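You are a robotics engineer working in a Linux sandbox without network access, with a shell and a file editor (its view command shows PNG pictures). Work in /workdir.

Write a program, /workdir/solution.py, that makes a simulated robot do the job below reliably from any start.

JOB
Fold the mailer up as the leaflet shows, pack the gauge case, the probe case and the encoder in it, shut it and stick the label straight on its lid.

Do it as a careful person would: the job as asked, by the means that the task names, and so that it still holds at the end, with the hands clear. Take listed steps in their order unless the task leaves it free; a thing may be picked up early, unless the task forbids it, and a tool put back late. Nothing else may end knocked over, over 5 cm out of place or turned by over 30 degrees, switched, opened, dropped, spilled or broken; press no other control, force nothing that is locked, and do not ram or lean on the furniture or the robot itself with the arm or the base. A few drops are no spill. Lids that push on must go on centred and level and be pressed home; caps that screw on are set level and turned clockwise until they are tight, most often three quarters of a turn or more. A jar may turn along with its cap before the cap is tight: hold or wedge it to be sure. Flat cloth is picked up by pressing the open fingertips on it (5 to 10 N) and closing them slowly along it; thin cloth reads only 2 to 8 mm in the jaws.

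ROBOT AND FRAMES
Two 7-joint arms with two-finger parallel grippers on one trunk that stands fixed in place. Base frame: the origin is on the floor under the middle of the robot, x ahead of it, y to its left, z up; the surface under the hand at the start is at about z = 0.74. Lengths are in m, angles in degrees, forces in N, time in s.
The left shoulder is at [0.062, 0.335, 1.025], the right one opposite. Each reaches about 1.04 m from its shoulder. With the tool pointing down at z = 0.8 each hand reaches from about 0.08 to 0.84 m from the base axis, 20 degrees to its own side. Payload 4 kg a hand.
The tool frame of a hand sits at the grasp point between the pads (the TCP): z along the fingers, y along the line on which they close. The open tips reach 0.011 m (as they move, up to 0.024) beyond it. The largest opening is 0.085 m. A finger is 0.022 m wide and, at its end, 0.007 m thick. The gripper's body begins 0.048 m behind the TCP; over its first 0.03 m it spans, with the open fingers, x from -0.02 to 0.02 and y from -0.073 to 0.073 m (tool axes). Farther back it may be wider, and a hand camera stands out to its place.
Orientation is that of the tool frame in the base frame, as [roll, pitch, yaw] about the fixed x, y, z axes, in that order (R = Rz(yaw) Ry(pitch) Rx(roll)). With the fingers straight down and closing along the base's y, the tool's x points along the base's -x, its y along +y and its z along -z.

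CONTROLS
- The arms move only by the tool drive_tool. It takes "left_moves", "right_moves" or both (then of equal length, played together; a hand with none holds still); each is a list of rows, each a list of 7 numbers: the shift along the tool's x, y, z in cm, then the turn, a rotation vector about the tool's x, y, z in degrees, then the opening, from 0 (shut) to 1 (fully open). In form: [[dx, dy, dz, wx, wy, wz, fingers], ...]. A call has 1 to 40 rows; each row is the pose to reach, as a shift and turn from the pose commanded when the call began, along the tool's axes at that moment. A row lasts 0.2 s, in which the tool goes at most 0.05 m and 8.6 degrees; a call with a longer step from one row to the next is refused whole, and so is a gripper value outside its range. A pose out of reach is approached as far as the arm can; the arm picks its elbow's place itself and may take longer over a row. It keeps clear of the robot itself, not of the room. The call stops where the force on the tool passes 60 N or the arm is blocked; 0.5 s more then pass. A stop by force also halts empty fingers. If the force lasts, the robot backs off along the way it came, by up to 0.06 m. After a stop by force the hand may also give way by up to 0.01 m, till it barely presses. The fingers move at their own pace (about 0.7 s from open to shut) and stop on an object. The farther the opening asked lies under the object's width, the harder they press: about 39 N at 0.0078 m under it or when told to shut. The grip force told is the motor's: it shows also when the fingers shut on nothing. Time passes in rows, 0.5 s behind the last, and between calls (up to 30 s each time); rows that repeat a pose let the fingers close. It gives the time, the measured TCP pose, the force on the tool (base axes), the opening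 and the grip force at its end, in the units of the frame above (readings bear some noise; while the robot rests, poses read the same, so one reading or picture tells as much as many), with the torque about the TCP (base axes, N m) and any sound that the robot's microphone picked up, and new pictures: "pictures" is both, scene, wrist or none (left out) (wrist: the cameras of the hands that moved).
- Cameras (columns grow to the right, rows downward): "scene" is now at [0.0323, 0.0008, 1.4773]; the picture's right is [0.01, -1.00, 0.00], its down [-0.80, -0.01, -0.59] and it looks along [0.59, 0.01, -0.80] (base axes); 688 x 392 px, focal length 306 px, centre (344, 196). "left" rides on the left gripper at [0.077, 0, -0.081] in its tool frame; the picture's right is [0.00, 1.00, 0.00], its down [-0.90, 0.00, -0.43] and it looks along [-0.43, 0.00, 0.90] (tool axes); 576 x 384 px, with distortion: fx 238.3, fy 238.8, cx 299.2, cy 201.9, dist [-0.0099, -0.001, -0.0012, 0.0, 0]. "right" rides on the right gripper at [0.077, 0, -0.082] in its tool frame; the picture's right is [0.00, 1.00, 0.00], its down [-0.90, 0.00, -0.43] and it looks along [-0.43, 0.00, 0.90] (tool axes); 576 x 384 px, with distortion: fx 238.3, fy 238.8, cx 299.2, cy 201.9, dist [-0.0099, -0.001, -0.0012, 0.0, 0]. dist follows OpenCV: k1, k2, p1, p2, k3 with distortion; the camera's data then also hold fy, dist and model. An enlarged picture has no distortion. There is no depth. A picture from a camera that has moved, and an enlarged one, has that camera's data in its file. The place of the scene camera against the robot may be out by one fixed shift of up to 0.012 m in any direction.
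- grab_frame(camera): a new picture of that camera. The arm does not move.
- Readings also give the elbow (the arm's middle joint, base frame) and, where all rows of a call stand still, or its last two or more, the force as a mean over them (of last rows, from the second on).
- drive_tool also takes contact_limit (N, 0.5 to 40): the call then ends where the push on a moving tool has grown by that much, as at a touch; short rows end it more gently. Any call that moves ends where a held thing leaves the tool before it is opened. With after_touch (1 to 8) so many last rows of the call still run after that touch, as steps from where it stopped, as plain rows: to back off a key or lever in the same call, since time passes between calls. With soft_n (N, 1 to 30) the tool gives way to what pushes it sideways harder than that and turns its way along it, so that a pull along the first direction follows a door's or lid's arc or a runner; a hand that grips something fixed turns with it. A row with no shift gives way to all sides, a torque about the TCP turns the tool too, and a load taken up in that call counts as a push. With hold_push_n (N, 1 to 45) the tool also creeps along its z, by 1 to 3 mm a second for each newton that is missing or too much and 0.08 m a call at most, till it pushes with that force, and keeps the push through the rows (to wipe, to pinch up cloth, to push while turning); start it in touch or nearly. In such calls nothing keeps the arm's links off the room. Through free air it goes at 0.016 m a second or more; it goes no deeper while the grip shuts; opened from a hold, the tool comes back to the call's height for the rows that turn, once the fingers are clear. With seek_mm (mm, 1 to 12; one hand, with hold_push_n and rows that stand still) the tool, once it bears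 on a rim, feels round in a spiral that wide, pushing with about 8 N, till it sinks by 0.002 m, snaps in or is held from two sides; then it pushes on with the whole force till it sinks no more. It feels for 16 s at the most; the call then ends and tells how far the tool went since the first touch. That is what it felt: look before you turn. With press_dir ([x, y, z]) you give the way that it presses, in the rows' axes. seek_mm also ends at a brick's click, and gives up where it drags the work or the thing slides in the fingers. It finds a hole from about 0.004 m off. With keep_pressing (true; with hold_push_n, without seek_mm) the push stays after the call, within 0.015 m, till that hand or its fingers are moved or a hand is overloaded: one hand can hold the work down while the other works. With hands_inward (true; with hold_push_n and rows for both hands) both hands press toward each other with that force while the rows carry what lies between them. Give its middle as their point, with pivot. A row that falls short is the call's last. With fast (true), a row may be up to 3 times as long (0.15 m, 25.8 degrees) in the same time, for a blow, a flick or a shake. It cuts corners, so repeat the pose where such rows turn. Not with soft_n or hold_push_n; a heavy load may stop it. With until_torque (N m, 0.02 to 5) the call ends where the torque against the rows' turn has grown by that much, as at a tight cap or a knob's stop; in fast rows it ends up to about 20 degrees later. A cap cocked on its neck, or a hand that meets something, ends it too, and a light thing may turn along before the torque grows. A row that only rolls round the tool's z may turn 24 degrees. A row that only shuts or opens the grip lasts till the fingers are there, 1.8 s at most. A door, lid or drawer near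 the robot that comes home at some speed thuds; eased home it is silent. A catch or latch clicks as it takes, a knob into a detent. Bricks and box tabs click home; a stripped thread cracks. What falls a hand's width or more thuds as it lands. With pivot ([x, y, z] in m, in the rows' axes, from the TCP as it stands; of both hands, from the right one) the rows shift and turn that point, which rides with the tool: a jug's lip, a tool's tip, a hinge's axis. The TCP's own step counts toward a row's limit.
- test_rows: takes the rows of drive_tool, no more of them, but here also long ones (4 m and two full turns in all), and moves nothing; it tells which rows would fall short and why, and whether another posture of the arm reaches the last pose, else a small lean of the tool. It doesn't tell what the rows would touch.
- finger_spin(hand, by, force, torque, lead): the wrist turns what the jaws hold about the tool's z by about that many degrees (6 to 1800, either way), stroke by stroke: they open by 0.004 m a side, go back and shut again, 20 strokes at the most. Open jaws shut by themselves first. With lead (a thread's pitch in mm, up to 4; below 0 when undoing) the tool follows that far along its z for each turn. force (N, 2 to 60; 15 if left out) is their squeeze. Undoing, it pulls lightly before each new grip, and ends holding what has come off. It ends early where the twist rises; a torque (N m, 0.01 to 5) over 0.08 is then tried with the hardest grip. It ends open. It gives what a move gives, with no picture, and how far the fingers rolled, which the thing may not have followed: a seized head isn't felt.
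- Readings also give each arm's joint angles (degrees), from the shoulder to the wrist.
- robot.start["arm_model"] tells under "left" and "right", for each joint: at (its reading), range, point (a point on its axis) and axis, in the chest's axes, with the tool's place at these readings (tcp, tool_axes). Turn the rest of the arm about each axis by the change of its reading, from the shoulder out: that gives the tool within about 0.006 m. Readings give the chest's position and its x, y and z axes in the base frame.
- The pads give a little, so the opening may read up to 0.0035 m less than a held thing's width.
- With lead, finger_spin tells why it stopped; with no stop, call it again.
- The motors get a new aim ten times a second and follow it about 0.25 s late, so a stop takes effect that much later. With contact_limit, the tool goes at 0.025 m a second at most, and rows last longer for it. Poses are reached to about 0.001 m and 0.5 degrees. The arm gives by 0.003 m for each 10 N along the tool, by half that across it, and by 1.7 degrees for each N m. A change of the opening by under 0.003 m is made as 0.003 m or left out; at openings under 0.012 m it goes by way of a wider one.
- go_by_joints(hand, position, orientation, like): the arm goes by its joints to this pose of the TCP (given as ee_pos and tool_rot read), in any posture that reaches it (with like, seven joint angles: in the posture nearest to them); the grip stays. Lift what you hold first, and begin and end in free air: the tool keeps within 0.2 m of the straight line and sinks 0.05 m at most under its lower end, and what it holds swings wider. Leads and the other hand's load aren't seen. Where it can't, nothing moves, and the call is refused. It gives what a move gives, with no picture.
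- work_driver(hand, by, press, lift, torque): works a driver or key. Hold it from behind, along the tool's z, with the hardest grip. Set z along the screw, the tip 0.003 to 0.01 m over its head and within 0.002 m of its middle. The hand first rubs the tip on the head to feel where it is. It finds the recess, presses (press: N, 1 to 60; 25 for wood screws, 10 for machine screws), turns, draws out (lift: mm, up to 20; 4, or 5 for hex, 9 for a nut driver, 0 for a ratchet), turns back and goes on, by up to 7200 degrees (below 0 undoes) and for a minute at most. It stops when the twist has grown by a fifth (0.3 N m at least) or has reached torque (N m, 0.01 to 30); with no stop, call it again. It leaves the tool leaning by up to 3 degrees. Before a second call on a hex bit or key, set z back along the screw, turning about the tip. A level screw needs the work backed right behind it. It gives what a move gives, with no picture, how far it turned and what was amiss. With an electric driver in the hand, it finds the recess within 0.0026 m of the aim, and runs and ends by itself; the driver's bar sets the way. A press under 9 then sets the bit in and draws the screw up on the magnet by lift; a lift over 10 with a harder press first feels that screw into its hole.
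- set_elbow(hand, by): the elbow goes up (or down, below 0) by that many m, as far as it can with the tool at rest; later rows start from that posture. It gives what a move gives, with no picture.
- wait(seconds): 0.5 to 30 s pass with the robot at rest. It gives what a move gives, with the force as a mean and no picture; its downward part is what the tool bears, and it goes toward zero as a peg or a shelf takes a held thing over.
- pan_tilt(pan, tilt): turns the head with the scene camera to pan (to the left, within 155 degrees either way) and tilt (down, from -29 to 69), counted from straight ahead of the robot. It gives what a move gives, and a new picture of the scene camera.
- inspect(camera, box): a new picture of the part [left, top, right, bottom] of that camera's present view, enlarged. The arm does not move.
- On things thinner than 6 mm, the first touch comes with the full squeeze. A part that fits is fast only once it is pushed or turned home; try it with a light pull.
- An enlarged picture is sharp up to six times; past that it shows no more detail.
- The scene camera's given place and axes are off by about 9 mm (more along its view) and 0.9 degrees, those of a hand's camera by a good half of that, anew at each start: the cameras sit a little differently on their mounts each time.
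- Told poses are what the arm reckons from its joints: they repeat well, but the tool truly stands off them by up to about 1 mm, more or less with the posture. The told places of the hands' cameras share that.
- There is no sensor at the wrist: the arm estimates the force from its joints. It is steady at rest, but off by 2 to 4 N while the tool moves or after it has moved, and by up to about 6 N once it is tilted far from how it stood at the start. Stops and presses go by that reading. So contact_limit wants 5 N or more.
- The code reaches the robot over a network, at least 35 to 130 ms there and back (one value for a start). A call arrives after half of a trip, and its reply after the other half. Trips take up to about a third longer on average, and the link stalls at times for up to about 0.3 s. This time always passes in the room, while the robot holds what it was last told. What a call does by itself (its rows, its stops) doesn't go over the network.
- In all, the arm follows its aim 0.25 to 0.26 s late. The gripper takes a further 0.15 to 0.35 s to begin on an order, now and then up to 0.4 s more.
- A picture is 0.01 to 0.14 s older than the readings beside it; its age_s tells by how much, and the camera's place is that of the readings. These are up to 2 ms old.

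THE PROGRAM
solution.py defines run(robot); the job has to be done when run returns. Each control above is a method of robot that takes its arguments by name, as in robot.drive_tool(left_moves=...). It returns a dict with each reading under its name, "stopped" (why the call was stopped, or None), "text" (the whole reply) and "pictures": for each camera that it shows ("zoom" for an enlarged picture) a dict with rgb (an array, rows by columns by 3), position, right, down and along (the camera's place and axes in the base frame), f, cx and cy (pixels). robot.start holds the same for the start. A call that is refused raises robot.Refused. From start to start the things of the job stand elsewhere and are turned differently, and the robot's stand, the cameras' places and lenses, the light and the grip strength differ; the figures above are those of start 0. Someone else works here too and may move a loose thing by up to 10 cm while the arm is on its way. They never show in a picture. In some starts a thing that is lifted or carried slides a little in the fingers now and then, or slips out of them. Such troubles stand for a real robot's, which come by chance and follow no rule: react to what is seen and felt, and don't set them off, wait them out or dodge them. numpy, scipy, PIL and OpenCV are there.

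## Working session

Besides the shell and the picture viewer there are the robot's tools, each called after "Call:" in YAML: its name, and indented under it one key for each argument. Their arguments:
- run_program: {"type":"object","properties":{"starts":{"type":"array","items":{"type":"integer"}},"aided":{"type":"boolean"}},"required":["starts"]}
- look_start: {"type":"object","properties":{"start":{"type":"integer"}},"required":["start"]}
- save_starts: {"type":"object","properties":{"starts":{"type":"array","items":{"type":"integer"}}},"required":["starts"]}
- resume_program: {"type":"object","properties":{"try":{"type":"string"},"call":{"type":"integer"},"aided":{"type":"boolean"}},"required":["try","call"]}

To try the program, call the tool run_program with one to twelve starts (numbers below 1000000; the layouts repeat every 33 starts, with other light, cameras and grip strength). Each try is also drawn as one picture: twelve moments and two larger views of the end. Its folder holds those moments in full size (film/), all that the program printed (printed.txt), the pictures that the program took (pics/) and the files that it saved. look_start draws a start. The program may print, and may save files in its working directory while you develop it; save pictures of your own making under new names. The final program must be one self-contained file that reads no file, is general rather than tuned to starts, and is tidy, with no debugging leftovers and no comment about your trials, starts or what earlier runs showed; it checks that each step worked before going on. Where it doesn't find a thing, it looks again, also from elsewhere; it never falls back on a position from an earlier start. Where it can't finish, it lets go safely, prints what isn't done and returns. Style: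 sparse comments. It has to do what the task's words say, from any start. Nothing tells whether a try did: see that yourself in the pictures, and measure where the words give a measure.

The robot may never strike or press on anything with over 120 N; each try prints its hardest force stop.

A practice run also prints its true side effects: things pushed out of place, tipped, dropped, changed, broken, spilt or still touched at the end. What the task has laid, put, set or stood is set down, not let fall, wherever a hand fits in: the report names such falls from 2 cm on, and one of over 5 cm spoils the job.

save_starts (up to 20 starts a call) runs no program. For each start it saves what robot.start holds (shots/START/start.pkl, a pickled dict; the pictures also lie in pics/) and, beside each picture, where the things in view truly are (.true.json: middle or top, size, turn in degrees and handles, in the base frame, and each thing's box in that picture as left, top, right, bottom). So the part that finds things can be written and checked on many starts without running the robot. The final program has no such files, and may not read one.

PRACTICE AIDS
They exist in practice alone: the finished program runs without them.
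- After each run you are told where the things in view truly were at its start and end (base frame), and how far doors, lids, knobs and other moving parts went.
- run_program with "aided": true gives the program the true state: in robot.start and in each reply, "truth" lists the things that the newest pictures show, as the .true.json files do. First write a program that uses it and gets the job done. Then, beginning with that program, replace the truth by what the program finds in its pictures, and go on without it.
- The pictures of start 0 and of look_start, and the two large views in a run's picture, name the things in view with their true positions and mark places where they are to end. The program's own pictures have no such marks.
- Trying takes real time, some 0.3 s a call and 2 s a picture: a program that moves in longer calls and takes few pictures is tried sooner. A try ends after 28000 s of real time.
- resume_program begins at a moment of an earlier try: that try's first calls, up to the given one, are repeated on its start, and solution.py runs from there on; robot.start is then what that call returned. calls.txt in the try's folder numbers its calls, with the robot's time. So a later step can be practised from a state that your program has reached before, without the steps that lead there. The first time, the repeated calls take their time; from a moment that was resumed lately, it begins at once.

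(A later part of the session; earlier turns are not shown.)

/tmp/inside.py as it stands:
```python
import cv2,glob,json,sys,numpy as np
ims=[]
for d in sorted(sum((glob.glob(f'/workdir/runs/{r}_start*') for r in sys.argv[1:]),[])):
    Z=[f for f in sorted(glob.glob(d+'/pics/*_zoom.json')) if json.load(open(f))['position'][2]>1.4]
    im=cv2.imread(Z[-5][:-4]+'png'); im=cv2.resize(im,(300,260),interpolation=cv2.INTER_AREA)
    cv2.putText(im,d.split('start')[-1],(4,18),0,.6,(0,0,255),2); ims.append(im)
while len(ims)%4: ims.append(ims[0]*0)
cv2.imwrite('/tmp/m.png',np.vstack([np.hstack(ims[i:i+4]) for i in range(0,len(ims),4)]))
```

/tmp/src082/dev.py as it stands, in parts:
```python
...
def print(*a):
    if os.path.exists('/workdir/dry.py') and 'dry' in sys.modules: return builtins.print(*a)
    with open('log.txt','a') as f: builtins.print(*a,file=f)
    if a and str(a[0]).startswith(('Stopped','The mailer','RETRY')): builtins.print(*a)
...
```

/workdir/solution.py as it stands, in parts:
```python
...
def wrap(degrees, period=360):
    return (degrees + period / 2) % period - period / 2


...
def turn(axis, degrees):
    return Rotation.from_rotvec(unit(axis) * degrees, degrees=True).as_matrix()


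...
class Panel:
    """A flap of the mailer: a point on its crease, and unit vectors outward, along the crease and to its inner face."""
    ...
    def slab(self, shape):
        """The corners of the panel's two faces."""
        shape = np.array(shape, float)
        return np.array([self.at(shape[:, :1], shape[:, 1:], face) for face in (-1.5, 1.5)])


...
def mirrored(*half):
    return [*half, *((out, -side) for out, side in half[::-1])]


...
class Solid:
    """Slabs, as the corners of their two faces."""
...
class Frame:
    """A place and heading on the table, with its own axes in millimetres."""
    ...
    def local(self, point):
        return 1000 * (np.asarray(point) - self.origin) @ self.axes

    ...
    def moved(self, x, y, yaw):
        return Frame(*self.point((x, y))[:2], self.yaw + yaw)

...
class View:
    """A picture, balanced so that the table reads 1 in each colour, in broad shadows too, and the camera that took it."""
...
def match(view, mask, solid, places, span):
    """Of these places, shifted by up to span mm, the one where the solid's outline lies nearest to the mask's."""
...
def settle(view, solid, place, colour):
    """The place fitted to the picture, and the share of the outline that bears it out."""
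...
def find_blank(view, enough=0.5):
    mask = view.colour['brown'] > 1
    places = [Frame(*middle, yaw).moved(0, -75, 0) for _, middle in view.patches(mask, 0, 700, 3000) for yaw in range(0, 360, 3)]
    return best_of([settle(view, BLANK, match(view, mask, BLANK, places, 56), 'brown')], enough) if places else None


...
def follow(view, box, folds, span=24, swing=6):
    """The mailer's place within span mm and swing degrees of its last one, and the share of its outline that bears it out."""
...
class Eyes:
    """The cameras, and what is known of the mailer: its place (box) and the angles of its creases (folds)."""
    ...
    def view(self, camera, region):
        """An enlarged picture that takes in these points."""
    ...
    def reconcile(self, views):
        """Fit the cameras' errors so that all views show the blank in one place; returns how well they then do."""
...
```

Call:
run_program:
  starts: [210,211,212,213,214,215,216,217,218,219,220]

```text
start 210: the program ran to its end; ended at 1023 s after 445 calls; force stops 0; side effects: none; picture: runs/082_start210/film.png
truly, at the start (base frame, m): mailer middle [0.588, -0.044, 0.741], turned -92.0 degrees; gauge case middle [0.887, 0.369, 0.748], turned 142.0 degrees; mailer inside top [0.592, -0.044, 0.743], turned -92.0 degrees; probe case middle [0.629, 0.316, 0.748], turned 30.0 degrees; encoder middle [0.644, 0.416, 0.748], turned -170.0 degrees; label middle [0.734, -0.368, 0.815], turned -124.0 degrees; mailer left inner wall middle [0.594, 0.184, 0.741], turned to 0.0 degrees (shut 90.0, open 0.0); mailer left wall top middle [0.593, 0.143, 0.741], turned to 0.0 degrees (shut 90.0, open 0.0); mailer right front ear middle [0.481, -0.176, 0.741], turned to -0.0 degrees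 (shut 90.0, open 0.0); mailer front wall middle [0.484, -0.041, 0.741], turned to 0.0 degrees (shut 90.0, open 0.0); mailer left outer wall middle [0.592, 0.102, 0.741], turned to 0.0 degrees (shut 90.0, open 0.0); mailer left front ear middle [0.489, 0.094, 0.741], turned to -0.0 degrees (shut 90.0, open 0.0); mailer right outer wall middle [0.583, -0.189, 0.741], turned to 0.0 degrees (shut 90.0, open 0.0); mailer right wall top middle [0.582, -0.23, 0.741], turned to 0.0 degrees (shut 90.0, open 0.0); mailer left back ear middle [0.694, 0.089, 0.741], turned to 0.0 degrees (shut 90.0, open 0.0); mailer right inner wall middle [0.581, -0.271, 0.741], turned to 0.0 degrees (shut 90.0, open 0.0)
truly, at the end (base frame, m): label middle [0.476, 0.012, 0.816], turned -90.0 degrees; mailer left wall top middle [0.478, 0.139, 0.817], turned to 88.5 degrees (shut 90.0, open 0.0); mailer left inner wall middle [0.478, 0.135, 0.78], turned to 91.0 degrees (shut 90.0, open 0.0); mailer right wall top middle [0.477, -0.072, 0.817], turned to 88.5 degrees (shut 90.0, open 0.0); mailer right outer wall middle [0.477, -0.075, 0.779], turned to 89.6 degrees (shut 90.0, open 0.0); mailer right inner wall middle [0.477, -0.068, 0.78], turned to 91.0 degrees (shut 90.0, open 0.0); mailer lid middle [0.478, 0.033, 0.814], turned to 91.0 degrees (shut 90.0, open 0.0)
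truly, parts that move: mailer left inner wall turns from 90 (shut) to 0 (open) degrees: 0 at the start, -0.1 to 123.7 on the way, 91 at the end; mailer left wall top turns from 90 (shut) to 0 (open) degrees: 0 at the start, 0 to 92.1 on the way, 88.5 at the end; mailer right front ear turns from 90 (shut) to 0 (open) degrees: -0 at the start, -78.4 to 169.4 on the way, 89.6 at the end; mailer front wall turns from 90 (shut) to 0 (open) degrees: 0 at the start, -0.5 to 161.6 on the way, 89.3 at the end; mailer left outer wall turns from 90 (shut) to 0 (open) degrees: 0 at the start, 0 to 90.4 on the way, 89.6 at the end; mailer left front ear turns from 90 (shut) to 0 (open) degrees: -0 at the start, -78.4 to 172 on the way, 89.6 at the end; mailer right outer wall turns from 90 (shut) to 0 (open) degrees: 0 at the start, 0 to 90.3 on the way, 89.6 at the end; mailer right wall top turns from 90 (shut) to 0 (open) degrees: 0 at the start, 0 to 92.1 on the way, 88.5 at the end
The mailer is folded, packed, shut and labelled.

start 211: the program ran to its end; ended at 995 s after 422 calls; force stops 0; side effects: none; picture: runs/082_start211/film.png
truly, at the start (base frame, m): mailer middle [0.475, -0.005, 0.741], turned -64.0 degrees; gauge case middle [0.446, 0.477, 0.748], turned 77.0 degrees; mailer inside top [0.479, -0.004, 0.743], turned -64.0 degrees; probe case middle [0.63, 0.446, 0.748], turned 21.0 degrees; encoder middle [0.692, 0.287, 0.748], turned 3.0 degrees; label middle [0.585, -0.401, 0.815], turned -53.0 degrees; mailer right outer wall middle [0.54, -0.136, 0.741], turned to -0.0 degrees (shut 90.0, open 0.0); mailer right wall top middle [0.558, -0.173, 0.741], turned to 0.0 degrees (shut 90.0, open 0.0); mailer right inner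 wall middle [0.576, -0.209, 0.741], turned to 0.0 degrees (shut 90.0, open 0.0); mailer right front ear middle [0.443, -0.172, 0.741], turned to -0.0 degrees (shut 90.0, open 0.0); mailer right back ear middle [0.627, -0.081, 0.741], turned to 0.0 degrees (shut 90.0, open 0.0); mailer front wall middle [0.382, -0.051, 0.741], turned to 0.0 degrees (shut 90.0, open 0.0); mailer back wall middle [0.569, 0.041, 0.741], turned to -0.0 degrees (shut 90.0, open 0.0); label feeder middle [0.612, -0.381, 0.777], turned -53.0 degrees; mailer left lid wing middle [0.605, 0.199, 0.741], turned to 0.0 degrees (shut 90.0, open 0.0); mailer left back ear middle [0.507, 0.161, 0.741], turned to 0.0 degrees (shut 90.0, open 0.0)
truly, at the end (base frame, m): label middle [0.462, 0.008, 0.816], turned -90.0 degrees; mailer left wall top middle [0.467, 0.134, 0.817], turned to 90.3 degrees (shut 90.0, open 0.0); label feeder middle [0.612, -0.381, 0.777], turned -53.0 degrees; mailer left inner wall middle [0.467, 0.131, 0.779], turned to 89.1 degrees (shut 90.0, open 0.0); mailer right wall top middle [0.472, -0.076, 0.817], turned to 89.8 degrees (shut 90.0, open 0.0); mailer right outer wall middle [0.472, -0.079, 0.779], turned to 89.6 degrees (shut 90.0, open 0.0); mailer right inner wall middle [0.472, -0.072, 0.78], turned to 89.7 degrees (shut 90.0, open 0.0); mailer lid middle [0.471, 0.029, 0.814], turned to 91.5 degrees (shut 90.0, open 0.0)
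truly, parts that move: mailer right outer wall turns from 90 (shut) to 0 (open) degrees: -0 at the start, -0 to 90.3 on the way, 89.6 at the end; mailer right wall top turns from 90 (shut) to 0 (open) degrees: 0 at the start, 0 to 92.4 on the way, 89.8 at the end; mailer right inner wall turns from 90 (shut) to 0 (open) degrees: 0 at the start, -0.1 to 122 on the way, 89.7 at the end; mailer right front ear turns from 90 (shut) to 0 (open) degrees: -0 at the start, -78.5 to 168.8 on the way, 89.6 at the end; mailer right back ear turns from 90 (shut) to 0 (open) degrees: 0 at the start, -78.8 to 164.6 on the way, 89.6 at the end; mailer front wall turns from 90 (shut) to 0 (open) degrees: 0 at the start, -0.1 to 161.7 on the way, 89.4 at the end; mailer back wall turns from 90 (shut) to 0 (open) degrees: -0 at the start, -0 to 162 on the way, 90.6 at the end; mailer left lid wing turns from 90 (shut) to 0 (open) degrees: 0 at the start, -0.3 to 172 on the way, 91.5 at the end
The mailer is folded, packed, shut and labelled.

start 212: the program ran to its end; ended at 996 s after 449 calls; force stops 0; side effects: none; picture: runs/082_start212/film.png
truly, at the start (base frame, m): mailer middle [0.543, -0.088, 0.741], turned -104.0 degrees; gauge case middle [0.597, 0.266, 0.748], turned 98.0 degrees; mailer inside top [0.547, -0.089, 0.743], turned -104.0 degrees; probe case middle [0.492, 0.224, 0.748], turned 57.0 degrees; encoder middle [0.547, 0.369, 0.748], turned 132.0 degrees; label middle [0.633, -0.484, 0.815], turned -116.0 degrees; mailer right wall top middle [0.499, -0.27, 0.741], turned to 0.0 degrees (shut 90.0, open 0.0); mailer right outer wall middle [0.509, -0.23, 0.741], turned to -0.0 degrees (shut 90.0, open 0.0); mailer right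 inner wall middle [0.489, -0.309, 0.741], turned to 0.0 degrees (shut 90.0, open 0.0); mailer right front ear middle [0.411, -0.195, 0.741], turned to -0.0 degrees (shut 90.0, open 0.0); mailer right back ear middle [0.611, -0.244, 0.741], turned to 0.0 degrees (shut 90.0, open 0.0); mailer front wall middle [0.442, -0.064, 0.741], turned to 0.0 degrees (shut 90.0, open 0.0); mailer left front ear middle [0.476, 0.067, 0.741], turned to -0.0 degrees (shut 90.0, open 0.0); mailer back wall middle [0.644, -0.113, 0.741], turned to -0.0 degrees (shut 90.0, open 0.0); mailer right lid wing middle [0.715, -0.259, 0.741], turned to 0.0 degrees (shut 90.0, open 0.0); mailer left inner wall middle [0.597, 0.132, 0.741], turned to 0.0 degrees (shut 90.0, open 0.0)
truly, at the end (base frame, m): label middle [0.494, 0.014, 0.816], turned -92.0 degrees; mailer left wall top middle [0.501, 0.14, 0.817], turned to 89.1 degrees (shut 90.0, open 0.0); mailer left inner wall middle [0.501, 0.137, 0.78], turned to 90.3 degrees (shut 90.0, open 0.0); mailer right wall top middle [0.492, -0.07, 0.817], turned to 90.3 degrees (shut 90.0, open 0.0); label feeder middle [0.662, -0.498, 0.777], turned -116.0 degrees; mailer right outer wall middle [0.492, -0.073, 0.779], turned to 89.6 degrees (shut 90.0, open 0.0); mailer lid middle [0.497, 0.035, 0.814], turned to 91.1 degrees (shut 90.0, open 0.0); mailer right inner wall middle [0.492, -0.066, 0.779], turned to 89.2 degrees (shut 90.0, open 0.0)
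truly, parts that move: mailer right wall top turns from 90 (shut) to 0 (open) degrees: 0 at the start, 0 to 93 on the way, 90.3 at the end; mailer right outer wall turns from 90 (shut) to 0 (open) degrees: -0 at the start, -0 to 90.4 on the way, 89.6 at the end; mailer right inner wall turns from 90 (shut) to 0 (open) degrees: 0 at the start, -0.1 to 123.5 on the way, 89.2 at the end; mailer right front ear turns from 90 (shut) to 0 (open) degrees: -0 at the start, -78.2 to 167.8 on the way, 89.6 at the end; mailer right back ear turns from 90 (shut) to 0 (open) degrees: 0 at the start, -78.8 to 165 on the way, 89.6 at the end; mailer front wall turns from 90 (shut) to 0 (open) degrees: 0 at the start, -0.8 to 161.6 on the way, 89.3 at the end; mailer left front ear turns from 90 (shut) to 0 (open) degrees: -0 at the start, -78.2 to 170.9 on the way, 89.6 at the end; mailer back wall turns from 90 (shut) to 0 (open) degrees: -0 at the start, -0 to 161.9 on the way, 91 at the end
The mailer is folded, packed, shut and labelled.

start 213: the program ran to its end; ended at 998 s after 438 calls; force stops 0; side effects: none; picture: runs/082_start213/film.png
truly, at the start (base frame, m): mailer middle [0.515, -0.148, 0.741], turned -85.0 degrees; gauge case middle [0.48, 0.309, 0.748], turned 88.0 degrees; mailer inside top [0.519, -0.148, 0.743], turned -85.0 degrees; probe case middle [0.661, 0.145, 0.748], turned -4.0 degrees; encoder middle [0.819, 0.207, 0.748], turned -171.0 degrees; label middle [0.714, -0.453, 0.815], turned -96.0 degrees; mailer right front ear middle [0.425, -0.292, 0.741], turned to -0.0 degrees (shut 90.0, open 0.0); mailer right outer wall middle [0.529, -0.293, 0.741], turned to -0.0 degrees (shut 90.0, open 0.0); mailer right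 wall top middle [0.532, -0.334, 0.741], turned to 0.0 degrees (shut 90.0, open 0.0); mailer right inner wall middle [0.536, -0.374, 0.741], turned to 0.0 degrees (shut 90.0, open 0.0); mailer front wall middle [0.412, -0.158, 0.741], turned to 0.0 degrees (shut 90.0, open 0.0); mailer left inner wall middle [0.494, 0.078, 0.741], turned to 0.0 degrees (shut 90.0, open 0.0); mailer right back ear middle [0.63, -0.273, 0.741], turned to 0.0 degrees (shut 90.0, open 0.0); mailer left wall top middle [0.498, 0.038, 0.741], turned to 0.0 degrees (shut 90.0, open 0.0); mailer back wall middle [0.619, -0.138, 0.741], turned to -0.0 degrees (shut 90.0, open 0.0); mailer left outer wall middle [0.502, -0.003, 0.741], turned to -0.0 degrees (shut 90.0, open 0.0)
truly, at the end (base frame, m): label middle [0.457, 0.015, 0.816], turned -91.0 degrees; mailer left wall top middle [0.459, 0.143, 0.817], turned to 88.8 degrees (shut 90.0, open 0.0); mailer left outer wall middle [0.46, 0.146, 0.779], turned to 89.6 degrees (shut 90.0, open 0.0); mailer left inner wall middle [0.459, 0.139, 0.78], turned to 90.6 degrees (shut 90.0, open 0.0); mailer right wall top middle [0.458, -0.067, 0.817], turned to 88.8 degrees (shut 90.0, open 0.0); mailer lid middle [0.459, 0.038, 0.814], turned to 91.0 degrees (shut 90.0, open 0.0); mailer right outer wall middle [0.458, -0.071, 0.779], turned to 89.6 degrees (shut 90.0, open 0.0); mailer right lid wing middle [0.458, -0.058, 0.786], turned to 92.6 degrees (shut 90.0, open 0.0); mailer right inner wall middle [0.458, -0.064, 0.78], turned to 90.7 degrees (shut 90.0, open 0.0)
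truly, parts that move: mailer right front ear turns from 90 (shut) to 0 (open) degrees: -0 at the start, -78 to 168.1 on the way, 89.6 at the end; mailer right outer wall turns from 90 (shut) to 0 (open) degrees: -0 at the start, -0 to 90.3 on the way, 89.6 at the end; mailer right wall top turns from 90 (shut) to 0 (open) degrees: 0 at the start, 0 to 91.6 on the way, 88.8 at the end; mailer right inner wall turns from 90 (shut) to 0 (open) degrees: 0 at the start, -0.1 to 123 on the way, 90.7 at the end; mailer front wall turns from 90 (shut) to 0 (open) degrees: 0 at the start, -0.3 to 161.5 on the way, 89.3 at the end; mailer left inner wall turns from 90 (shut) to 0 (open) degrees: 0 at the start, -0.1 to 122.9 on the way, 90.6 at the end; mailer right back ear turns from 90 (shut) to 0 (open) degrees: 0 at the start, -78.6 to 166.4 on the way, 89.6 at the end; mailer left wall top turns from 90 (shut) to 0 (open) degrees: 0 at the start, 0 to 91.2 on the way, 88.8 at the end
The mailer is folded, packed, shut and labelled.

start 214: the program ran to its end; ended at 1044 s after 453 calls; force stops 1, the hardest at 60 N; side effects: none; picture: runs/082_start214/film.png
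truly, at the start (base frame, m): mailer middle [0.508, -0.052, 0.741], turned -117.0 degrees; gauge case middle [0.612, 0.352, 0.748], turned 144.0 degrees; mailer inside top [0.511, -0.054, 0.743], turned -117.0 degrees; probe case middle [0.749, 0.152, 0.748], turned 126.0 degrees; encoder middle [0.493, 0.232, 0.748], turned 138.0 degrees; label middle [0.579, -0.357, 0.815], turned -126.0 degrees; mailer right outer wall middle [0.442, -0.183, 0.741], turned to -0.0 degrees (shut 90.0, open 0.0); mailer right wall top middle [0.424, -0.219, 0.741], turned to 0.0 degrees (shut 90.0, open 0.0); mailer right front ear middle [0.355, -0.127, 0.741], turned to -0.0 degrees (shut 90.0, open 0.0); mailer left front ear middle [0.476, 0.115, 0.741], turned to -0.0 degrees (shut 90.0, open 0.0); mailer right inner wall middle [0.406, -0.255, 0.741], turned to 0.0 degrees (shut 90.0, open 0.0); mailer left inner wall middle [0.609, 0.151, 0.741], turned to 0.0 degrees (shut 90.0, open 0.0); mailer right back ear middle [0.539, -0.219, 0.741], turned to 0.0 degrees (shut 90.0, open 0.0); mailer left wall top middle [0.591, 0.115, 0.741], turned to 0.0 degrees (shut 90.0, open 0.0); mailer front wall middle [0.415, -0.006, 0.741], turned to 0.0 degrees (shut 90.0, open 0.0); mailer left outer wall middle [0.573, 0.079, 0.741], turned to -0.0 degrees (shut 90.0, open 0.0)
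truly, at the end (base frame, m): label middle [0.44, 0.025, 0.816], turned -90.0 degrees; mailer left wall top middle [0.44, 0.153, 0.817], turned to 88.7 degrees (shut 90.0, open 0.0); label feeder middle [0.605, -0.376, 0.777], turned -126.0 degrees; mailer left inner wall middle [0.44, 0.149, 0.78], turned to 90.7 degrees (shut 90.0, open 0.0); mailer right wall top middle [0.443, -0.057, 0.816], turned to 90.6 degrees (shut 90.0, open 0.0); mailer lid middle [0.442, 0.048, 0.814], turned to 91.1 degrees (shut 90.0, open 0.0); mailer right outer wall middle [0.443, -0.06, 0.779], turned to 89.6 degrees (shut 90.0, open 0.0); mailer right lid wing middle [0.443, -0.048, 0.786], turned to 91.2 degrees (shut 90.0, open 0.0); mailer right inner wall middle [0.443, -0.053, 0.779], turned to 88.8 degrees (shut 90.0, open 0.0)
truly, parts that move: mailer right outer wall turns from 90 (shut) to 0 (open) degrees: -0 at the start, -0 to 90.3 on the way, 89.6 at the end; mailer right wall top turns from 90 (shut) to 0 (open) degrees: 0 at the start, 0 to 94.1 on the way, 90.6 at the end; mailer right front ear turns from 90 (shut) to 0 (open) degrees: -0 at the start, -78.2 to 169.6 on the way, 89.6 at the end; mailer left front ear turns from 90 (shut) to 0 (open) degrees: -0 at the start, -78.2 to 172 on the way, 89.6 at the end; mailer right inner wall turns from 90 (shut) to 0 (open) degrees: 0 at the start, -0.1 to 100.2 on the way, 88.8 at the end; mailer left inner wall turns from 90 (shut) to 0 (open) degrees: 0 at the start, -0.1 to 123.6 on the way, 90.7 at the end; mailer right back ear turns from 90 (shut) to 0 (open) degrees: 0 at the start, -78.8 to 167.6 on the way, 89.6 at the end; mailer left wall top turns from 90 (shut) to 0 (open) degrees: 0 at the start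, 0 to 92.3 on the way, 88.7 at the end
The mailer is folded, packed, shut and labelled.

start 215: the program ran to its end; ended at 1118 s after 483 calls; force stops 0; side effects: none; picture: runs/082_start215/film.png
truly, at the start (base frame, m): mailer middle [0.566, -0.121, 0.741], turned 30.0 degrees; gauge case middle [0.706, 0.352, 0.748], turned -38.0 degrees; mailer inside top [0.564, -0.118, 0.743], turned 30.0 degrees; probe case middle [0.532, 0.289, 0.748], turned -167.0 degrees; encoder middle [0.753, 0.114, 0.748], turned -154.0 degrees; label middle [0.511, -0.48, 0.815], turned -125.0 degrees; mailer left outer wall middle [0.439, -0.195, 0.741], turned to 0.0 degrees (shut 90.0, open 0.0); mailer tuck flap middle [0.412, 0.143, 0.741], turned to -0.0 degrees (shut 90.0, open 0.0); mailer left front ear middle [0.501, -0.278, 0.741], turned to -0.0 degrees (shut 90.0, open 0.0); mailer front wall middle [0.618, -0.211, 0.741], turned to 0.0 degrees (shut 90.0, open 0.0); mailer left wall top middle [0.404, -0.215, 0.741], turned to 0.0 degrees (shut 90.0, open 0.0); mailer lid middle [0.462, 0.057, 0.741], turned to 0.0 degrees (shut 90.0, open 0.0); mailer left back ear middle [0.397, -0.1, 0.741], turned to 0.0 degrees (shut 90.0, open 0.0); mailer back wall middle [0.513, -0.031, 0.741], turned to -0.0 degrees (shut 90.0, open 0.0); mailer left inner wall middle [0.369, -0.235, 0.741], turned to 0.0 degrees (shut 90.0, open 0.0); mailer right lid wing middle [0.57, 0.121, 0.741], turned to 0.0 degrees (shut 90.0, open 0.0)
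truly, at the end (base frame, m): label middle [0.45, 0.013, 0.816], turned -86.0 degrees; mailer left wall top middle [0.442, 0.138, 0.817], turned to 88.1 degrees (shut 90.0, open 0.0); label feeder middle [0.538, -0.499, 0.777], turned -125.0 degrees; mailer left inner wall middle [0.442, 0.135, 0.78], turned to 91.4 degrees (shut 90.0, open 0.0); mailer right wall top middle [0.454, -0.072, 0.817], turned to 89.0 degrees (shut 90.0, open 0.0); mailer right outer wall middle [0.454, -0.075, 0.779], turned to 89.6 degrees (shut 90.0, open 0.0); mailer lid middle [0.449, 0.033, 0.814], turned to 91.2 degrees (shut 90.0, open 0.0); mailer right inner wall middle [0.454, -0.068, 0.78], turned to 90.5 degrees (shut 90.0, open 0.0)
truly, parts that move: mailer left outer wall turns from 90 (shut) to 0 (open) degrees: 0 at the start, 0 to 90.4 on the way, 89.6 at the end; mailer tuck flap turns from 90 (shut) to 0 (open) degrees: -0 at the start, -0 to 141.8 on the way, 88.4 at the end; mailer left front ear turns from 90 (shut) to 0 (open) degrees: -0 at the start, -78.2 to 170.3 on the way, 89.6 at the end; mailer front wall turns from 90 (shut) to 0 (open) degrees: 0 at the start, -0.2 to 161.6 on the way, 89.4 at the end; mailer left wall top turns from 90 (shut) to 0 (open) degrees: 0 at the start, 0 to 91.7 on the way, 88.1 at the end; mailer lid turns from 90 (shut) to 0 (open) degrees: 0 at the start, -66.3 to 91.3 on the way, 91.2 at the end; mailer left back ear turns from 90 (shut) to 0 (open) degrees: 0 at the start, -78.9 to 170 on the way, 89.6 at the end; mailer back wall turns from 90 (shut) to 0 (open) degrees: -0 at the start, -0 to 162.2 on the way, 90.8 at the end
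The mailer is folded, packed, shut and labelled.

start 216: the program ran to its end; ended at 1019 s after 456 calls; force stops 0; side effects: none; picture: runs/082_start216/film.png
truly, at the start (base frame, m): mailer middle [0.609, -0.11, 0.741], turned -86.0 degrees; gauge case middle [0.696, 0.348, 0.748], turned 99.0 degrees; mailer inside top [0.613, -0.11, 0.743], turned -86.0 degrees; probe case middle [0.756, 0.447, 0.748], turned -8.0 degrees; encoder middle [0.745, 0.176, 0.748], turned 91.0 degrees; label middle [0.735, -0.347, 0.815], turned -114.0 degrees; mailer right front ear middle [0.516, -0.252, 0.741], turned to -0.0 degrees (shut 90.0, open 0.0); mailer front wall middle [0.506, -0.117, 0.741], turned to 0.0 degrees (shut 90.0, open 0.0); mailer right outer wall middle [0.619, -0.256, 0.741], turned to 0.0 degrees (shut 90.0, open 0.0); mailer left inner wall middle [0.593, 0.116, 0.741], turned to 0.0 degrees (shut 90.0, open 0.0); mailer right wall top middle [0.622, -0.297, 0.741], turned to 0.0 degrees (shut 90.0, open 0.0); mailer right inner wall middle [0.625, -0.337, 0.741], turned to 0.0 degrees (shut 90.0, open 0.0); mailer left wall top middle [0.596, 0.076, 0.741], turned to 0.0 degrees (shut 90.0, open 0.0); mailer left outer wall middle [0.599, 0.035, 0.741], turned to 0.0 degrees (shut 90.0, open 0.0); mailer left front ear middle [0.497, 0.017, 0.741], turned to -0.0 degrees (shut 90.0, open 0.0); mailer right back ear middle [0.721, -0.238, 0.741], turned to 0.0 degrees (shut 90.0, open 0.0)
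truly, at the end (base frame, m): label middle [0.478, 0.013, 0.816], turned -88.0 degrees; mailer left wall top middle [0.475, 0.141, 0.817], turned to 89.8 degrees (shut 90.0, open 0.0); mailer left outer wall middle [0.475, 0.144, 0.779], turned to 89.6 degrees (shut 90.0, open 0.0); mailer left inner wall middle [0.475, 0.137, 0.78], turned to 89.6 degrees (shut 90.0, open 0.0); mailer right wall top middle [0.483, -0.07, 0.817], turned to 88.4 degrees (shut 90.0, open 0.0); mailer right outer wall middle [0.483, -0.073, 0.779], turned to 89.6 degrees (shut 90.0, open 0.0); mailer lid middle [0.479, 0.035, 0.814], turned to 91.0 degrees (shut 90.0, open 0.0); mailer right inner wall middle [0.483, -0.066, 0.78], turned to 91.0 degrees (shut 90.0, open 0.0)
truly, parts that move: mailer right front ear turns from 90 (shut) to 0 (open) degrees: -0 at the start, -77.8 to 169.8 on the way, 89.6 at the end; mailer front wall turns from 90 (shut) to 0 (open) degrees: 0 at the start, -0.7 to 161.5 on the way, 89.3 at the end; mailer right outer wall turns from 90 (shut) to 0 (open) degrees: 0 at the start, 0 to 90.3 on the way, 89.6 at the end; mailer left inner wall turns from 90 (shut) to 0 (open) degrees: 0 at the start, -0.1 to 122.7 on the way, 89.6 at the end; mailer right wall top turns from 90 (shut) to 0 (open) degrees: 0 at the start, 0 to 91.6 on the way, 88.4 at the end; mailer right inner wall turns from 90 (shut) to 0 (open) degrees: 0 at the start, -0.1 to 122.8 on the way, 91 at the end; mailer left wall top turns from 90 (shut) to 0 (open) degrees: 0 at the start, 0 to 92.7 on the way, 89.8 at the end; mailer left outer wall turns from 90 (shut) to 0 (open) degrees: 0 at the start, -0.1 to 90.3 on the way, 89.6 at the end
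The mailer is folded, packed, shut and labelled.

start 217: the program ran to its end; ended at 942 s after 416 calls; force stops 0; side effects: none; picture: runs/082_start217/film.png
truly, at the start (base frame, m): mailer middle [0.561, -0.041, 0.741], turned -95.0 degrees; gauge case middle [0.529, 0.462, 0.748], turned -55.0 degrees; mailer inside top [0.565, -0.042, 0.743], turned -95.0 degrees; probe case middle [0.619, 0.394, 0.748], turned 91.0 degrees; encoder middle [0.716, 0.245, 0.748], turned -175.0 degrees; label middle [0.51, -0.383, 0.815], turned -84.0 degrees; mailer left inner wall middle [0.58, 0.185, 0.741], turned to 0.0 degrees (shut 90.0, open 0.0); mailer front wall middle [0.458, -0.033, 0.741], turned to 0.0 degrees (shut 90.0, open 0.0); mailer right front ear middle [0.447, -0.167, 0.741], turned to -0.0 degrees (shut 90.0, open 0.0); mailer left wall top middle [0.577, 0.145, 0.741], turned to 0.0 degrees (shut 90.0, open 0.0); mailer left front ear middle [0.47, 0.102, 0.741], turned to -0.0 degrees (shut 90.0, open 0.0); mailer right outer wall middle [0.549, -0.187, 0.741], turned to -0.0 degrees (shut 90.0, open 0.0); mailer left outer wall middle [0.574, 0.104, 0.741], turned to -0.0 degrees (shut 90.0, open 0.0); mailer right wall top middle [0.545, -0.228, 0.741], turned to 0.0 degrees (shut 90.0, open 0.0); mailer back wall middle [0.665, -0.05, 0.741], turned to -0.0 degrees (shut 90.0, open 0.0); mailer right inner wall middle [0.542, -0.268, 0.741], turned to 0.0 degrees (shut 90.0, open 0.0)
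truly, at the end (base frame, m): label middle [0.474, 0.025, 0.816], turned -91.0 degrees; label feeder middle [0.543, -0.38, 0.777], turned -84.0 degrees; mailer left wall top middle [0.477, 0.15, 0.817], turned to 88.6 degrees (shut 90.0, open 0.0); mailer left outer wall middle [0.477, 0.153, 0.779], turned to 89.6 degrees (shut 90.0, open 0.0); mailer left inner wall middle [0.477, 0.146, 0.78], turned to 90.8 degrees (shut 90.0, open 0.0); mailer right wall top middle [0.476, -0.06, 0.816], turned to 91.2 degrees (shut 90.0, open 0.0); mailer lid middle [0.477, 0.045, 0.814], turned to 91.0 degrees (shut 90.0, open 0.0); mailer right outer wall middle [0.476, -0.064, 0.779], turned to 89.6 degrees (shut 90.0, open 0.0); mailer right lid wing middle [0.477, -0.052, 0.786], turned to 91.1 degrees (shut 90.0, open 0.0); mailer right inner wall middle [0.476, -0.056, 0.779], turned to 88.3 degrees (shut 90.0, open 0.0)
truly, parts that move: mailer left inner wall turns from 90 (shut) to 0 (open) degrees: 0 at the start, -0.1 to 124.8 on the way, 90.8 at the end; mailer front wall turns from 90 (shut) to 0 (open) degrees: 0 at the start, -0.3 to 161.5 on the way, 89.3 at the end; mailer right front ear turns from 90 (shut) to 0 (open) degrees: -0 at the start, -78 to 169.3 on the way, 89.6 at the end; mailer left wall top turns from 90 (shut) to 0 (open) degrees: 0 at the start, -0.5 to 91.1 on the way, 88.6 at the end; mailer left front ear turns from 90 (shut) to 0 (open) degrees: -0 at the start, -78 to 171.5 on the way, 89.6 at the end; mailer right outer wall turns from 90 (shut) to 0 (open) degrees: -0 at the start, -0 to 90.3 on the way, 89.6 at the end; mailer left outer wall turns from 90 (shut) to 0 (open) degrees: -0 at the start, -0.1 to 90.4 on the way,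 89.6 at the end; mailer right wall top turns from 90 (shut) to 0 (open) degrees: 0 at the start, 0 to 93.6 on the way, 91.2 at the end
The mailer is folded, packed, shut and labelled.

start 218: the program ran to its end; ended at 1094 s after 480 calls; force stops 0; side effects: none; picture: runs/082_start218/film.png
truly, at the start (base frame, m): mailer middle [0.534, -0.07, 0.741], turned -130.0 degrees; gauge case middle [0.575, 0.327, 0.748], turned -154.0 degrees; mailer inside top [0.537, -0.073, 0.743], turned -130.0 degrees; probe case middle [0.712, 0.347, 0.748], turned 51.0 degrees; encoder middle [0.82, 0.269, 0.748], turned -32.0 degrees; label middle [0.645, -0.489, 0.815], turned -109.0 degrees; mailer back wall middle [0.614, -0.137, 0.741], turned to -0.0 degrees (shut 90.0, open 0.0); mailer right outer wall middle [0.44, -0.182, 0.741], turned to -0.0 degrees (shut 90.0, open 0.0); mailer right back ear middle [0.525, -0.24, 0.741], turned to 0.0 degrees (shut 90.0, open 0.0); mailer right wall top middle [0.414, -0.213, 0.741], turned to 0.0 degrees (shut 90.0, open 0.0); mailer front wall middle [0.454, -0.003, 0.741], turned to 0.0 degrees (shut 90.0, open 0.0); mailer right front ear middle [0.368, -0.107, 0.741], turned to -0.0 degrees (shut 90.0, open 0.0); mailer right inner wall middle [0.388, -0.244, 0.741], turned to 0.0 degrees (shut 90.0, open 0.0); mailer lid middle [0.692, -0.203, 0.741], turned to -0.0 degrees (shut 90.0, open 0.0); mailer right lid wing middle [0.612, -0.299, 0.741], turned to 0.0 degrees (shut 90.0, open 0.0); mailer left back ear middle [0.699, -0.033, 0.741], turned to 0.0 degrees (shut 90.0, open 0.0)
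truly, at the end (base frame, m): label middle [0.48, 0.017, 0.816], turned -90.0 degrees; mailer left wall top middle [0.483, 0.142, 0.817], turned to 89.2 degrees (shut 90.0, open 0.0); mailer left outer wall middle [0.483, 0.145, 0.779], turned to 89.6 degrees (shut 90.0, open 0.0); mailer left inner wall middle [0.483, 0.138, 0.78], turned to 90.2 degrees (shut 90.0, open 0.0); mailer right wall top middle [0.481, -0.069, 0.817], turned to 90.3 degrees (shut 90.0, open 0.0); mailer right outer wall middle [0.481, -0.072, 0.779], turned to 89.6 degrees (shut 90.0, open 0.0); mailer lid middle [0.482, 0.037, 0.814], turned to 91.0 degrees (shut 90.0, open 0.0); label feeder middle [0.676, -0.5, 0.777], turned -109.0 degrees; mailer right inner wall middle [0.481, -0.065, 0.779], turned to 89.1 degrees (shut 90.0, open 0.0)
truly, parts that move: mailer back wall turns from 90 (shut) to 0 (open) degrees: -0 at the start, -0 to 162.1 on the way, 91 at the end; mailer right outer wall turns from 90 (shut) to 0 (open) degrees: -0 at the start, -0 to 90.4 on the way, 89.6 at the end; mailer right back ear turns from 90 (shut) to 0 (open) degrees: 0 at the start, -78.8 to 166.2 on the way, 89.6 at the end; mailer right wall top turns from 90 (shut) to 0 (open) degrees: 0 at the start, 0 to 92.9 on the way, 90.3 at the end; mailer front wall turns from 90 (shut) to 0 (open) degrees: 0 at the start, 0 to 161.5 on the way, 89.3 at the end; mailer right front ear turns from 90 (shut) to 0 (open) degrees: -0 at the start, -78 to 170.1 on the way, 89.6 at the end; mailer right inner wall turns from 90 (shut) to 0 (open) degrees: 0 at the start, -0.1 to 111 on the way, 89.1 at the end; mailer lid turns from 90 (shut) to 0 (open) degrees: -0 at the start, -64.9 to 91.1 on the way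, 91 at the end
The mailer is folded, packed, shut and labelled.

start 219: the program ran to its end; ended at 1041 s after 453 calls; force stops 0; side effects: none; picture: runs/082_start219/film.png
truly, at the start (base frame, m): mailer middle [0.508, 0.038, 0.741], turned -99.0 degrees; gauge case middle [0.576, 0.374, 0.748], turned -89.0 degrees; mailer inside top [0.512, 0.038, 0.743], turned -99.0 degrees; probe case middle [0.575, 0.494, 0.748], turned 136.0 degrees; encoder middle [0.722, 0.242, 0.748], turned 41.0 degrees; label middle [0.718, -0.34, 0.815], turned -74.0 degrees; mailer left inner wall middle [0.542, 0.263, 0.741], turned to 0.0 degrees (shut 90.0, open 0.0); mailer right outer wall middle [0.486, -0.106, 0.741], turned to -0.0 degrees (shut 90.0, open 0.0); mailer right wall top middle [0.48, -0.147, 0.741], turned to 0.0 degrees (shut 90.0, open 0.0); mailer left wall top middle [0.536, 0.223, 0.741], turned to 0.0 degrees (shut 90.0, open 0.0); mailer right front ear middle [0.386, -0.08, 0.741], turned to -0.0 degrees (shut 90.0, open 0.0); mailer left front ear middle [0.427, 0.187, 0.741], turned to -0.0 degrees (shut 90.0, open 0.0); mailer right inner wall middle [0.474, -0.186, 0.741], turned to 0.0 degrees (shut 90.0, open 0.0); mailer left outer wall middle [0.53, 0.183, 0.741], turned to -0.0 degrees (shut 90.0, open 0.0); mailer right back ear middle [0.59, -0.111, 0.741], turned to 0.0 degrees (shut 90.0, open 0.0); mailer front wall middle [0.406, 0.054, 0.741], turned to 0.0 degrees (shut 90.0, open 0.0)
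truly, at the end (base frame, m): label middle [0.502, 0.016, 0.816], turned -93.0 degrees; mailer left wall top middle [0.511, 0.142, 0.817], turned to 89.7 degrees (shut 90.0, open 0.0); mailer left inner wall middle [0.511, 0.138, 0.78], turned to 89.7 degrees (shut 90.0, open 0.0); mailer right wall top middle [0.5, -0.068, 0.817], turned to 89.4 degrees (shut 90.0, open 0.0); mailer lid middle [0.506, 0.037, 0.814], turned to 91.0 degrees (shut 90.0, open 0.0); mailer right outer wall middle [0.499, -0.071, 0.779], turned to 89.6 degrees (shut 90.0, open 0.0); mailer right inner wall middle [0.5, -0.064, 0.78], turned to 90.1 degrees (shut 90.0, open 0.0)
truly, parts that move: mailer left inner wall turns from 90 (shut) to 0 (open) degrees: 0 at the start, -0.1 to 124.5 on the way, 89.7 at the end; mailer right outer wall turns from 90 (shut) to 0 (open) degrees: -0 at the start, -0 to 90.3 on the way, 89.6 at the end; mailer right wall top turns from 90 (shut) to 0 (open) degrees: 0 at the start, 0 to 91.5 on the way, 89.4 at the end; mailer left wall top turns from 90 (shut) to 0 (open) degrees: 0 at the start, 0 to 91.8 on the way, 89.7 at the end; mailer right front ear turns from 90 (shut) to 0 (open) degrees: -0 at the start, -78.1 to 170.2 on the way, 89.6 at the end; mailer left front ear turns from 90 (shut) to 0 (open) degrees: -0 at the start, -78.1 to 168.9 on the way, 89.6 at the end; mailer right inner wall turns from 90 (shut) to 0 (open) degrees: 0 at the start, 0 to 121 on the way, 90.1 at the end; mailer left outer wall turns from 90 (shut) to 0 (open) degrees: -0 at the start, -0 to 90.4 on the way, 89.6 at the end
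The mailer is folded, packed, shut and labelled.

start 220: the program ran to its end; ended at 982 s after 420 calls; force stops 0; side effects: none; picture: runs/082_start220/film.png
truly, at the start (base frame, m): mailer middle [0.512, 0.007, 0.741], turned -95.0 degrees; gauge case middle [0.431, 0.397, 0.748], turned 85.0 degrees; mailer inside top [0.516, 0.007, 0.743], turned -95.0 degrees; probe case middle [0.587, 0.396, 0.748], turned -7.0 degrees; encoder middle [0.748, 0.4, 0.748], turned 25.0 degrees; label middle [0.689, -0.429, 0.815], turned -73.0 degrees; mailer left inner wall middle [0.53, 0.233, 0.741], turned to 0.0 degrees (shut 90.0, open 0.0); mailer left wall top middle [0.527, 0.193, 0.741], turned to 0.0 degrees (shut 90.0, open 0.0); mailer right front ear middle [0.399, -0.12, 0.741], turned to -0.0 degrees (shut 90.0, open 0.0); mailer right outer wall middle [0.5, -0.139, 0.741], turned to 0.0 degrees (shut 90.0, open 0.0); mailer right wall top middle [0.497, -0.179, 0.741], turned to 0.0 degrees (shut 90.0, open 0.0); mailer left outer wall middle [0.523, 0.152, 0.741], turned to 0.0 degrees (shut 90.0, open 0.0); mailer right inner wall middle [0.494, -0.219, 0.741], turned to 0.0 degrees (shut 90.0, open 0.0); mailer left front ear middle [0.42, 0.15, 0.741], turned to -0.0 degrees (shut 90.0, open 0.0); mailer front wall middle [0.409, 0.015, 0.741], turned to 0.0 degrees (shut 90.0, open 0.0); mailer left back ear middle [0.625, 0.134, 0.741], turned to 0.0 degrees (shut 90.0, open 0.0)
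truly, at the end (base frame, m): label middle [0.445, 0.016, 0.816], turned -89.0 degrees; mailer left wall top middle [0.443, 0.14, 0.817], turned to 89.0 degrees (shut 90.0, open 0.0); mailer left inner wall middle [0.443, 0.136, 0.78], turned to 90.4 degrees (shut 90.0, open 0.0); mailer right wall top middle [0.446, -0.07, 0.817], turned to 89.2 degrees (shut 90.0, open 0.0); mailer right outer wall middle [0.446, -0.074, 0.779], turned to 89.6 degrees (shut 90.0, open 0.0); mailer lid middle [0.445, 0.035, 0.814], turned to 91.2 degrees (shut 90.0, open 0.0); mailer right inner wall middle [0.446, -0.067, 0.78], turned to 90.3 degrees (shut 90.0, open 0.0); label feeder middle [0.721, -0.419, 0.777], turned -73.0 degrees
truly, parts that move: mailer left inner wall turns from 90 (shut) to 0 (open) degrees: 0 at the start, 0 to 123.6 on the way, 90.4 at the end; mailer left wall top turns from 90 (shut) to 0 (open) degrees: 0 at the start, 0 to 92.2 on the way, 89 at the end; mailer right front ear turns from 90 (shut) to 0 (open) degrees: -0 at the start, -78.3 to 167.5 on the way, 89.6 at the end; mailer right outer wall turns from 90 (shut) to 0 (open) degrees: 0 at the start, 0 to 90.3 on the way, 89.6 at the end; mailer right wall top turns from 90 (shut) to 0 (open) degrees: 0 at the start, 0 to 92.3 on the way, 89.2 at the end; mailer left outer wall turns from 90 (shut) to 0 (open) degrees: 0 at the start, 0 to 90.4 on the way, 89.6 at the end; mailer right inner wall turns from 90 (shut) to 0 (open) degrees: 0 at the start, -0.1 to 121.7 on the way, 90.3 at the end; mailer left front ear turns from 90 (shut) to 0 (open) degrees: -0 at the start, -78.3 to 169.8 on the way, 89.6 at the end
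The mailer is folded, packed, shut and labelled.
```

```bash
cd /workdir; python3 /tmp/inside.py 082; cp /tmp/m.png /tmp/m_in.png; python3 - <<'EOF'
import cv2,glob,numpy as np
Z=sorted(glob.glob('runs/082_start211/pics/*_zoom.png'))[-9:]
print([z[-12:-9] for z in Z])
ims=[]
for z in Z:
    im=cv2.imread(z); s=min(420/im.shape[1],300/im.shape[0]); im=cv2.resize(im,None,fx=s,fy=s,interpolation=cv2.INTER_AREA); c=np.zeros((300,420,3),np.uint8); c[:im.shape[0],:im.shape[1]]=im[:300,:420]; cv2.putText(c,z[-12:-9],(4,18),0,.6,(0,0,255),2); ims.append(c)
cv2.imwrite('/tmp/m.png',np.vstack([np.hstack(ims[i:i+3]) for i in (0,3,6)]))
EOF
cat runs/082_start214/printed.txt | head; grep -c . runs/082_start214/calls.txt; grep -v "drive_tool$\|inspect$\|grab_frame$\|go_by_joints$" runs/082_start214/calls.txt | head
```

```text
['407', '411', '412', '415', '425', '429', '433', '470', '473']
The mailer is folded, packed, shut and labelled.
453
1 1.1 s pan_tilt
351 833.6 s set_elbow
384 900.8 s set_elbow
```

View /tmp/m.png

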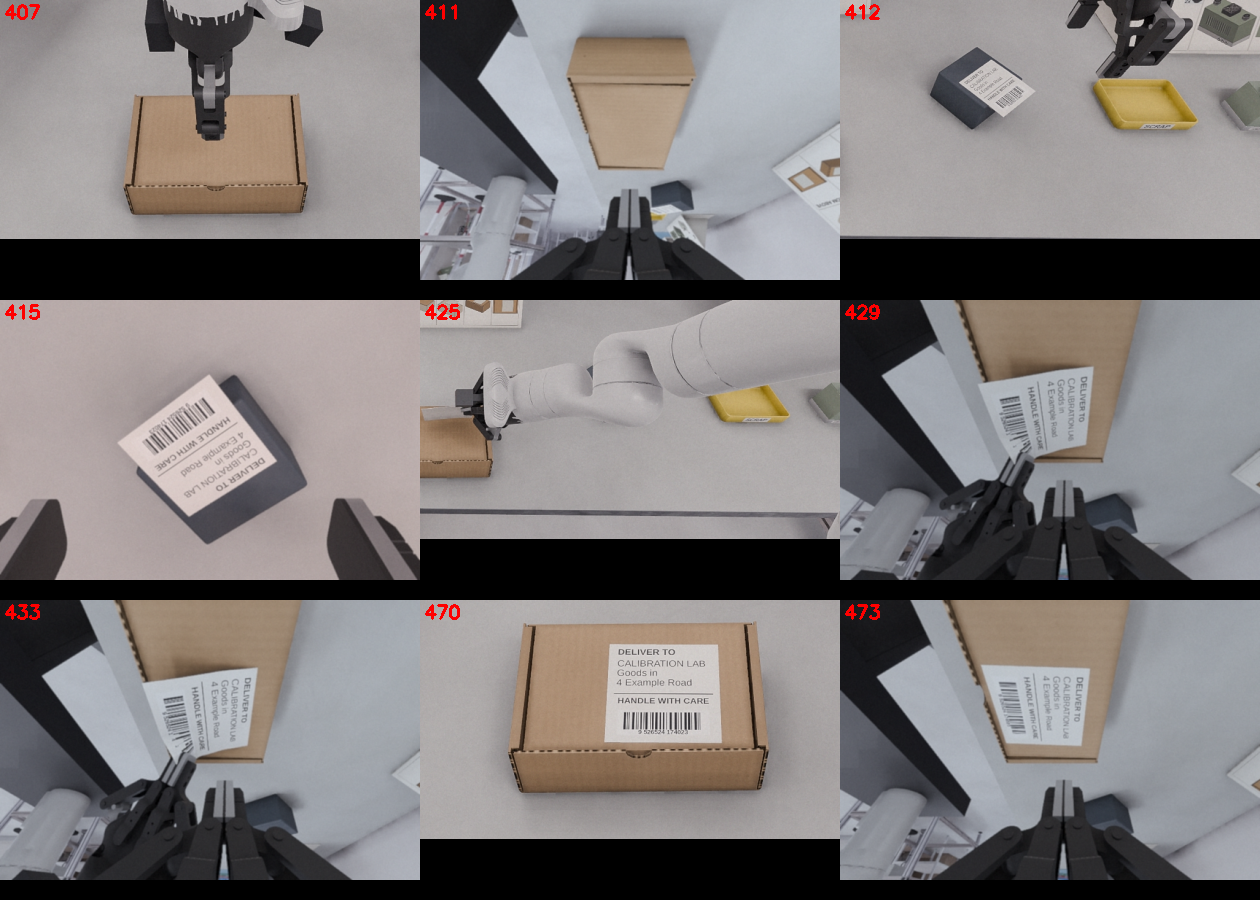

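View /tmp/m_in.png

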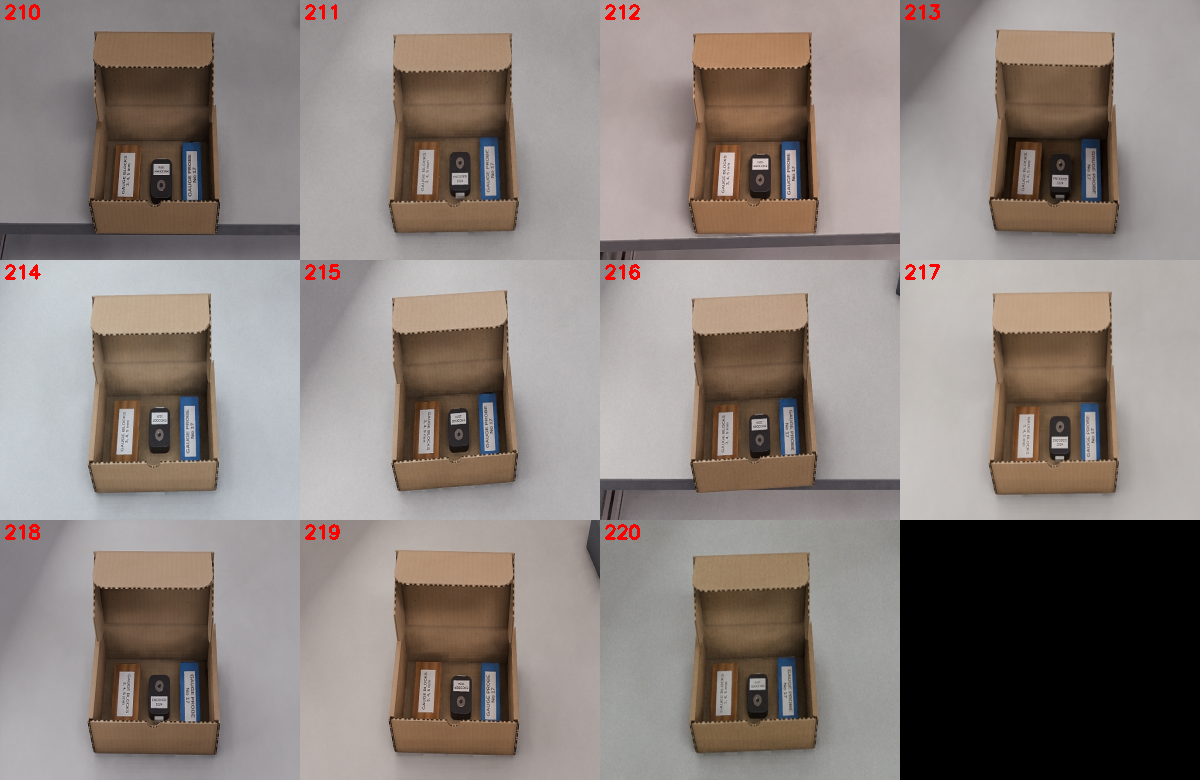

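```bash
cd /workdir; cat > /tmp/rep.py <<'EOF'
import cv2,glob,json,sys,numpy as np,importlib.util,types,os
spec=importlib.util.spec_from_file_location('s',os.environ.get('SOL','/workdir/solution.py')); S=importlib.util.module_from_spec(spec); spec.loader.exec_module(S)
cv2.setNumThreads(1)
def load(run):
    P={}
    for f in sorted(glob.glob(f'/workdir/runs/{run}/pics/*_zoom.json')):
        j=json.load(open(f)); n=int(f[-13:-10]); j['rgb']=cv2.imread(f[:-4]+'png')[...,::-1].copy()
        j['cam']='scene' if j['position'][2]>1.4 else 'left' if os.path.exists(f[:-13]+f'{n-1:03d}_left.png') else 'right'
        P[n]=j
    E=S.Eyes.__new__(S.Eyes); E.errors={c:np.zeros(6) for c in E.SPREAD}; E.rig=None
    V=lambda n:S.View(P[n],E.errors[P[n]['cam']]); N=list(P)
    E.box=S.find_blank(V(N[0]),.1); E.reconcile([(P[n]['cam'],V(n)) for n in N[1:8]])
    return P,E,V
SHUT={'front':90,'back':90,'lid':90,'tuck':90,**{f'{s} {k}':90 for s in('left','right') for k in('outer','ridge','inner','wing','front ear','back ear')}}
def off(B,f): return np.r_[B.local(f.origin)[:2],S.wrap(f.yaw-B.yaw)].round(1).tolist()
def lab(view,place,slope):
    length=200/3 if slope else 100
    solid=S.Solid([S.Panel(np.array([0,50,76.0]),S.turn(S.X,-slope)@-S.Y,S.X,0*S.Z).slab(S.mirrored((0,50),(length,50)))])
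    rough=S.match(view,view.colour['plain']>1,solid,[place.moved(0,0,t) for t in range(-16,17,4)],16)
    return S.settle(view,solid,rough,'plain')
if __name__=='__main__':
    P,E,V=load('082_start211'); print({k:v.round(1).tolist() for k,v in E.errors.items()})
    T=S.Frame(.4695,.029,-88.6)
    for n in(407,411,470,473,429):
        b,sh=S.follow(V(n),T,SHUT); print(n,P[n]['cam'],off(T,b),round(sh,2))
    for n,sl in((429,18),(433,18),(473,0),(470,0)):
        f,sh=lab(V(n),T.moved(20,0,0),sl); print(n,off(T,f),round(sh,2))
EOF
python3 /tmp/rep.py
```

```text
{'scene': [3.7, 5.7, 25.9, 0.3, -0.3, -0.6], 'left': [0.6, -3.9, -4.2, -0.1, 0.4, -0.3], 'right': [0.4, 1.6, 5.2, -0.2, 0.7, -0.1]}
407 scene [0.8, -11.4, -0.1] 0.65
411 left [0.2, -13.3, -0.2] 0.93
470 scene [1.1, -1.5, -0.0] 0.65
473 left [-0.7, -2.3, 0.3] 0.86
429 left [-0.4, -4.1, -0.2] 0.77
429 [21.0, -14.6, 0.9] 0.66
433 [20.5, -11.9, -0.1] 0.68
473 [21.2, -8.8, -1.5] 0.99
470 [22.5, -10.2, -0.9] 0.74
```

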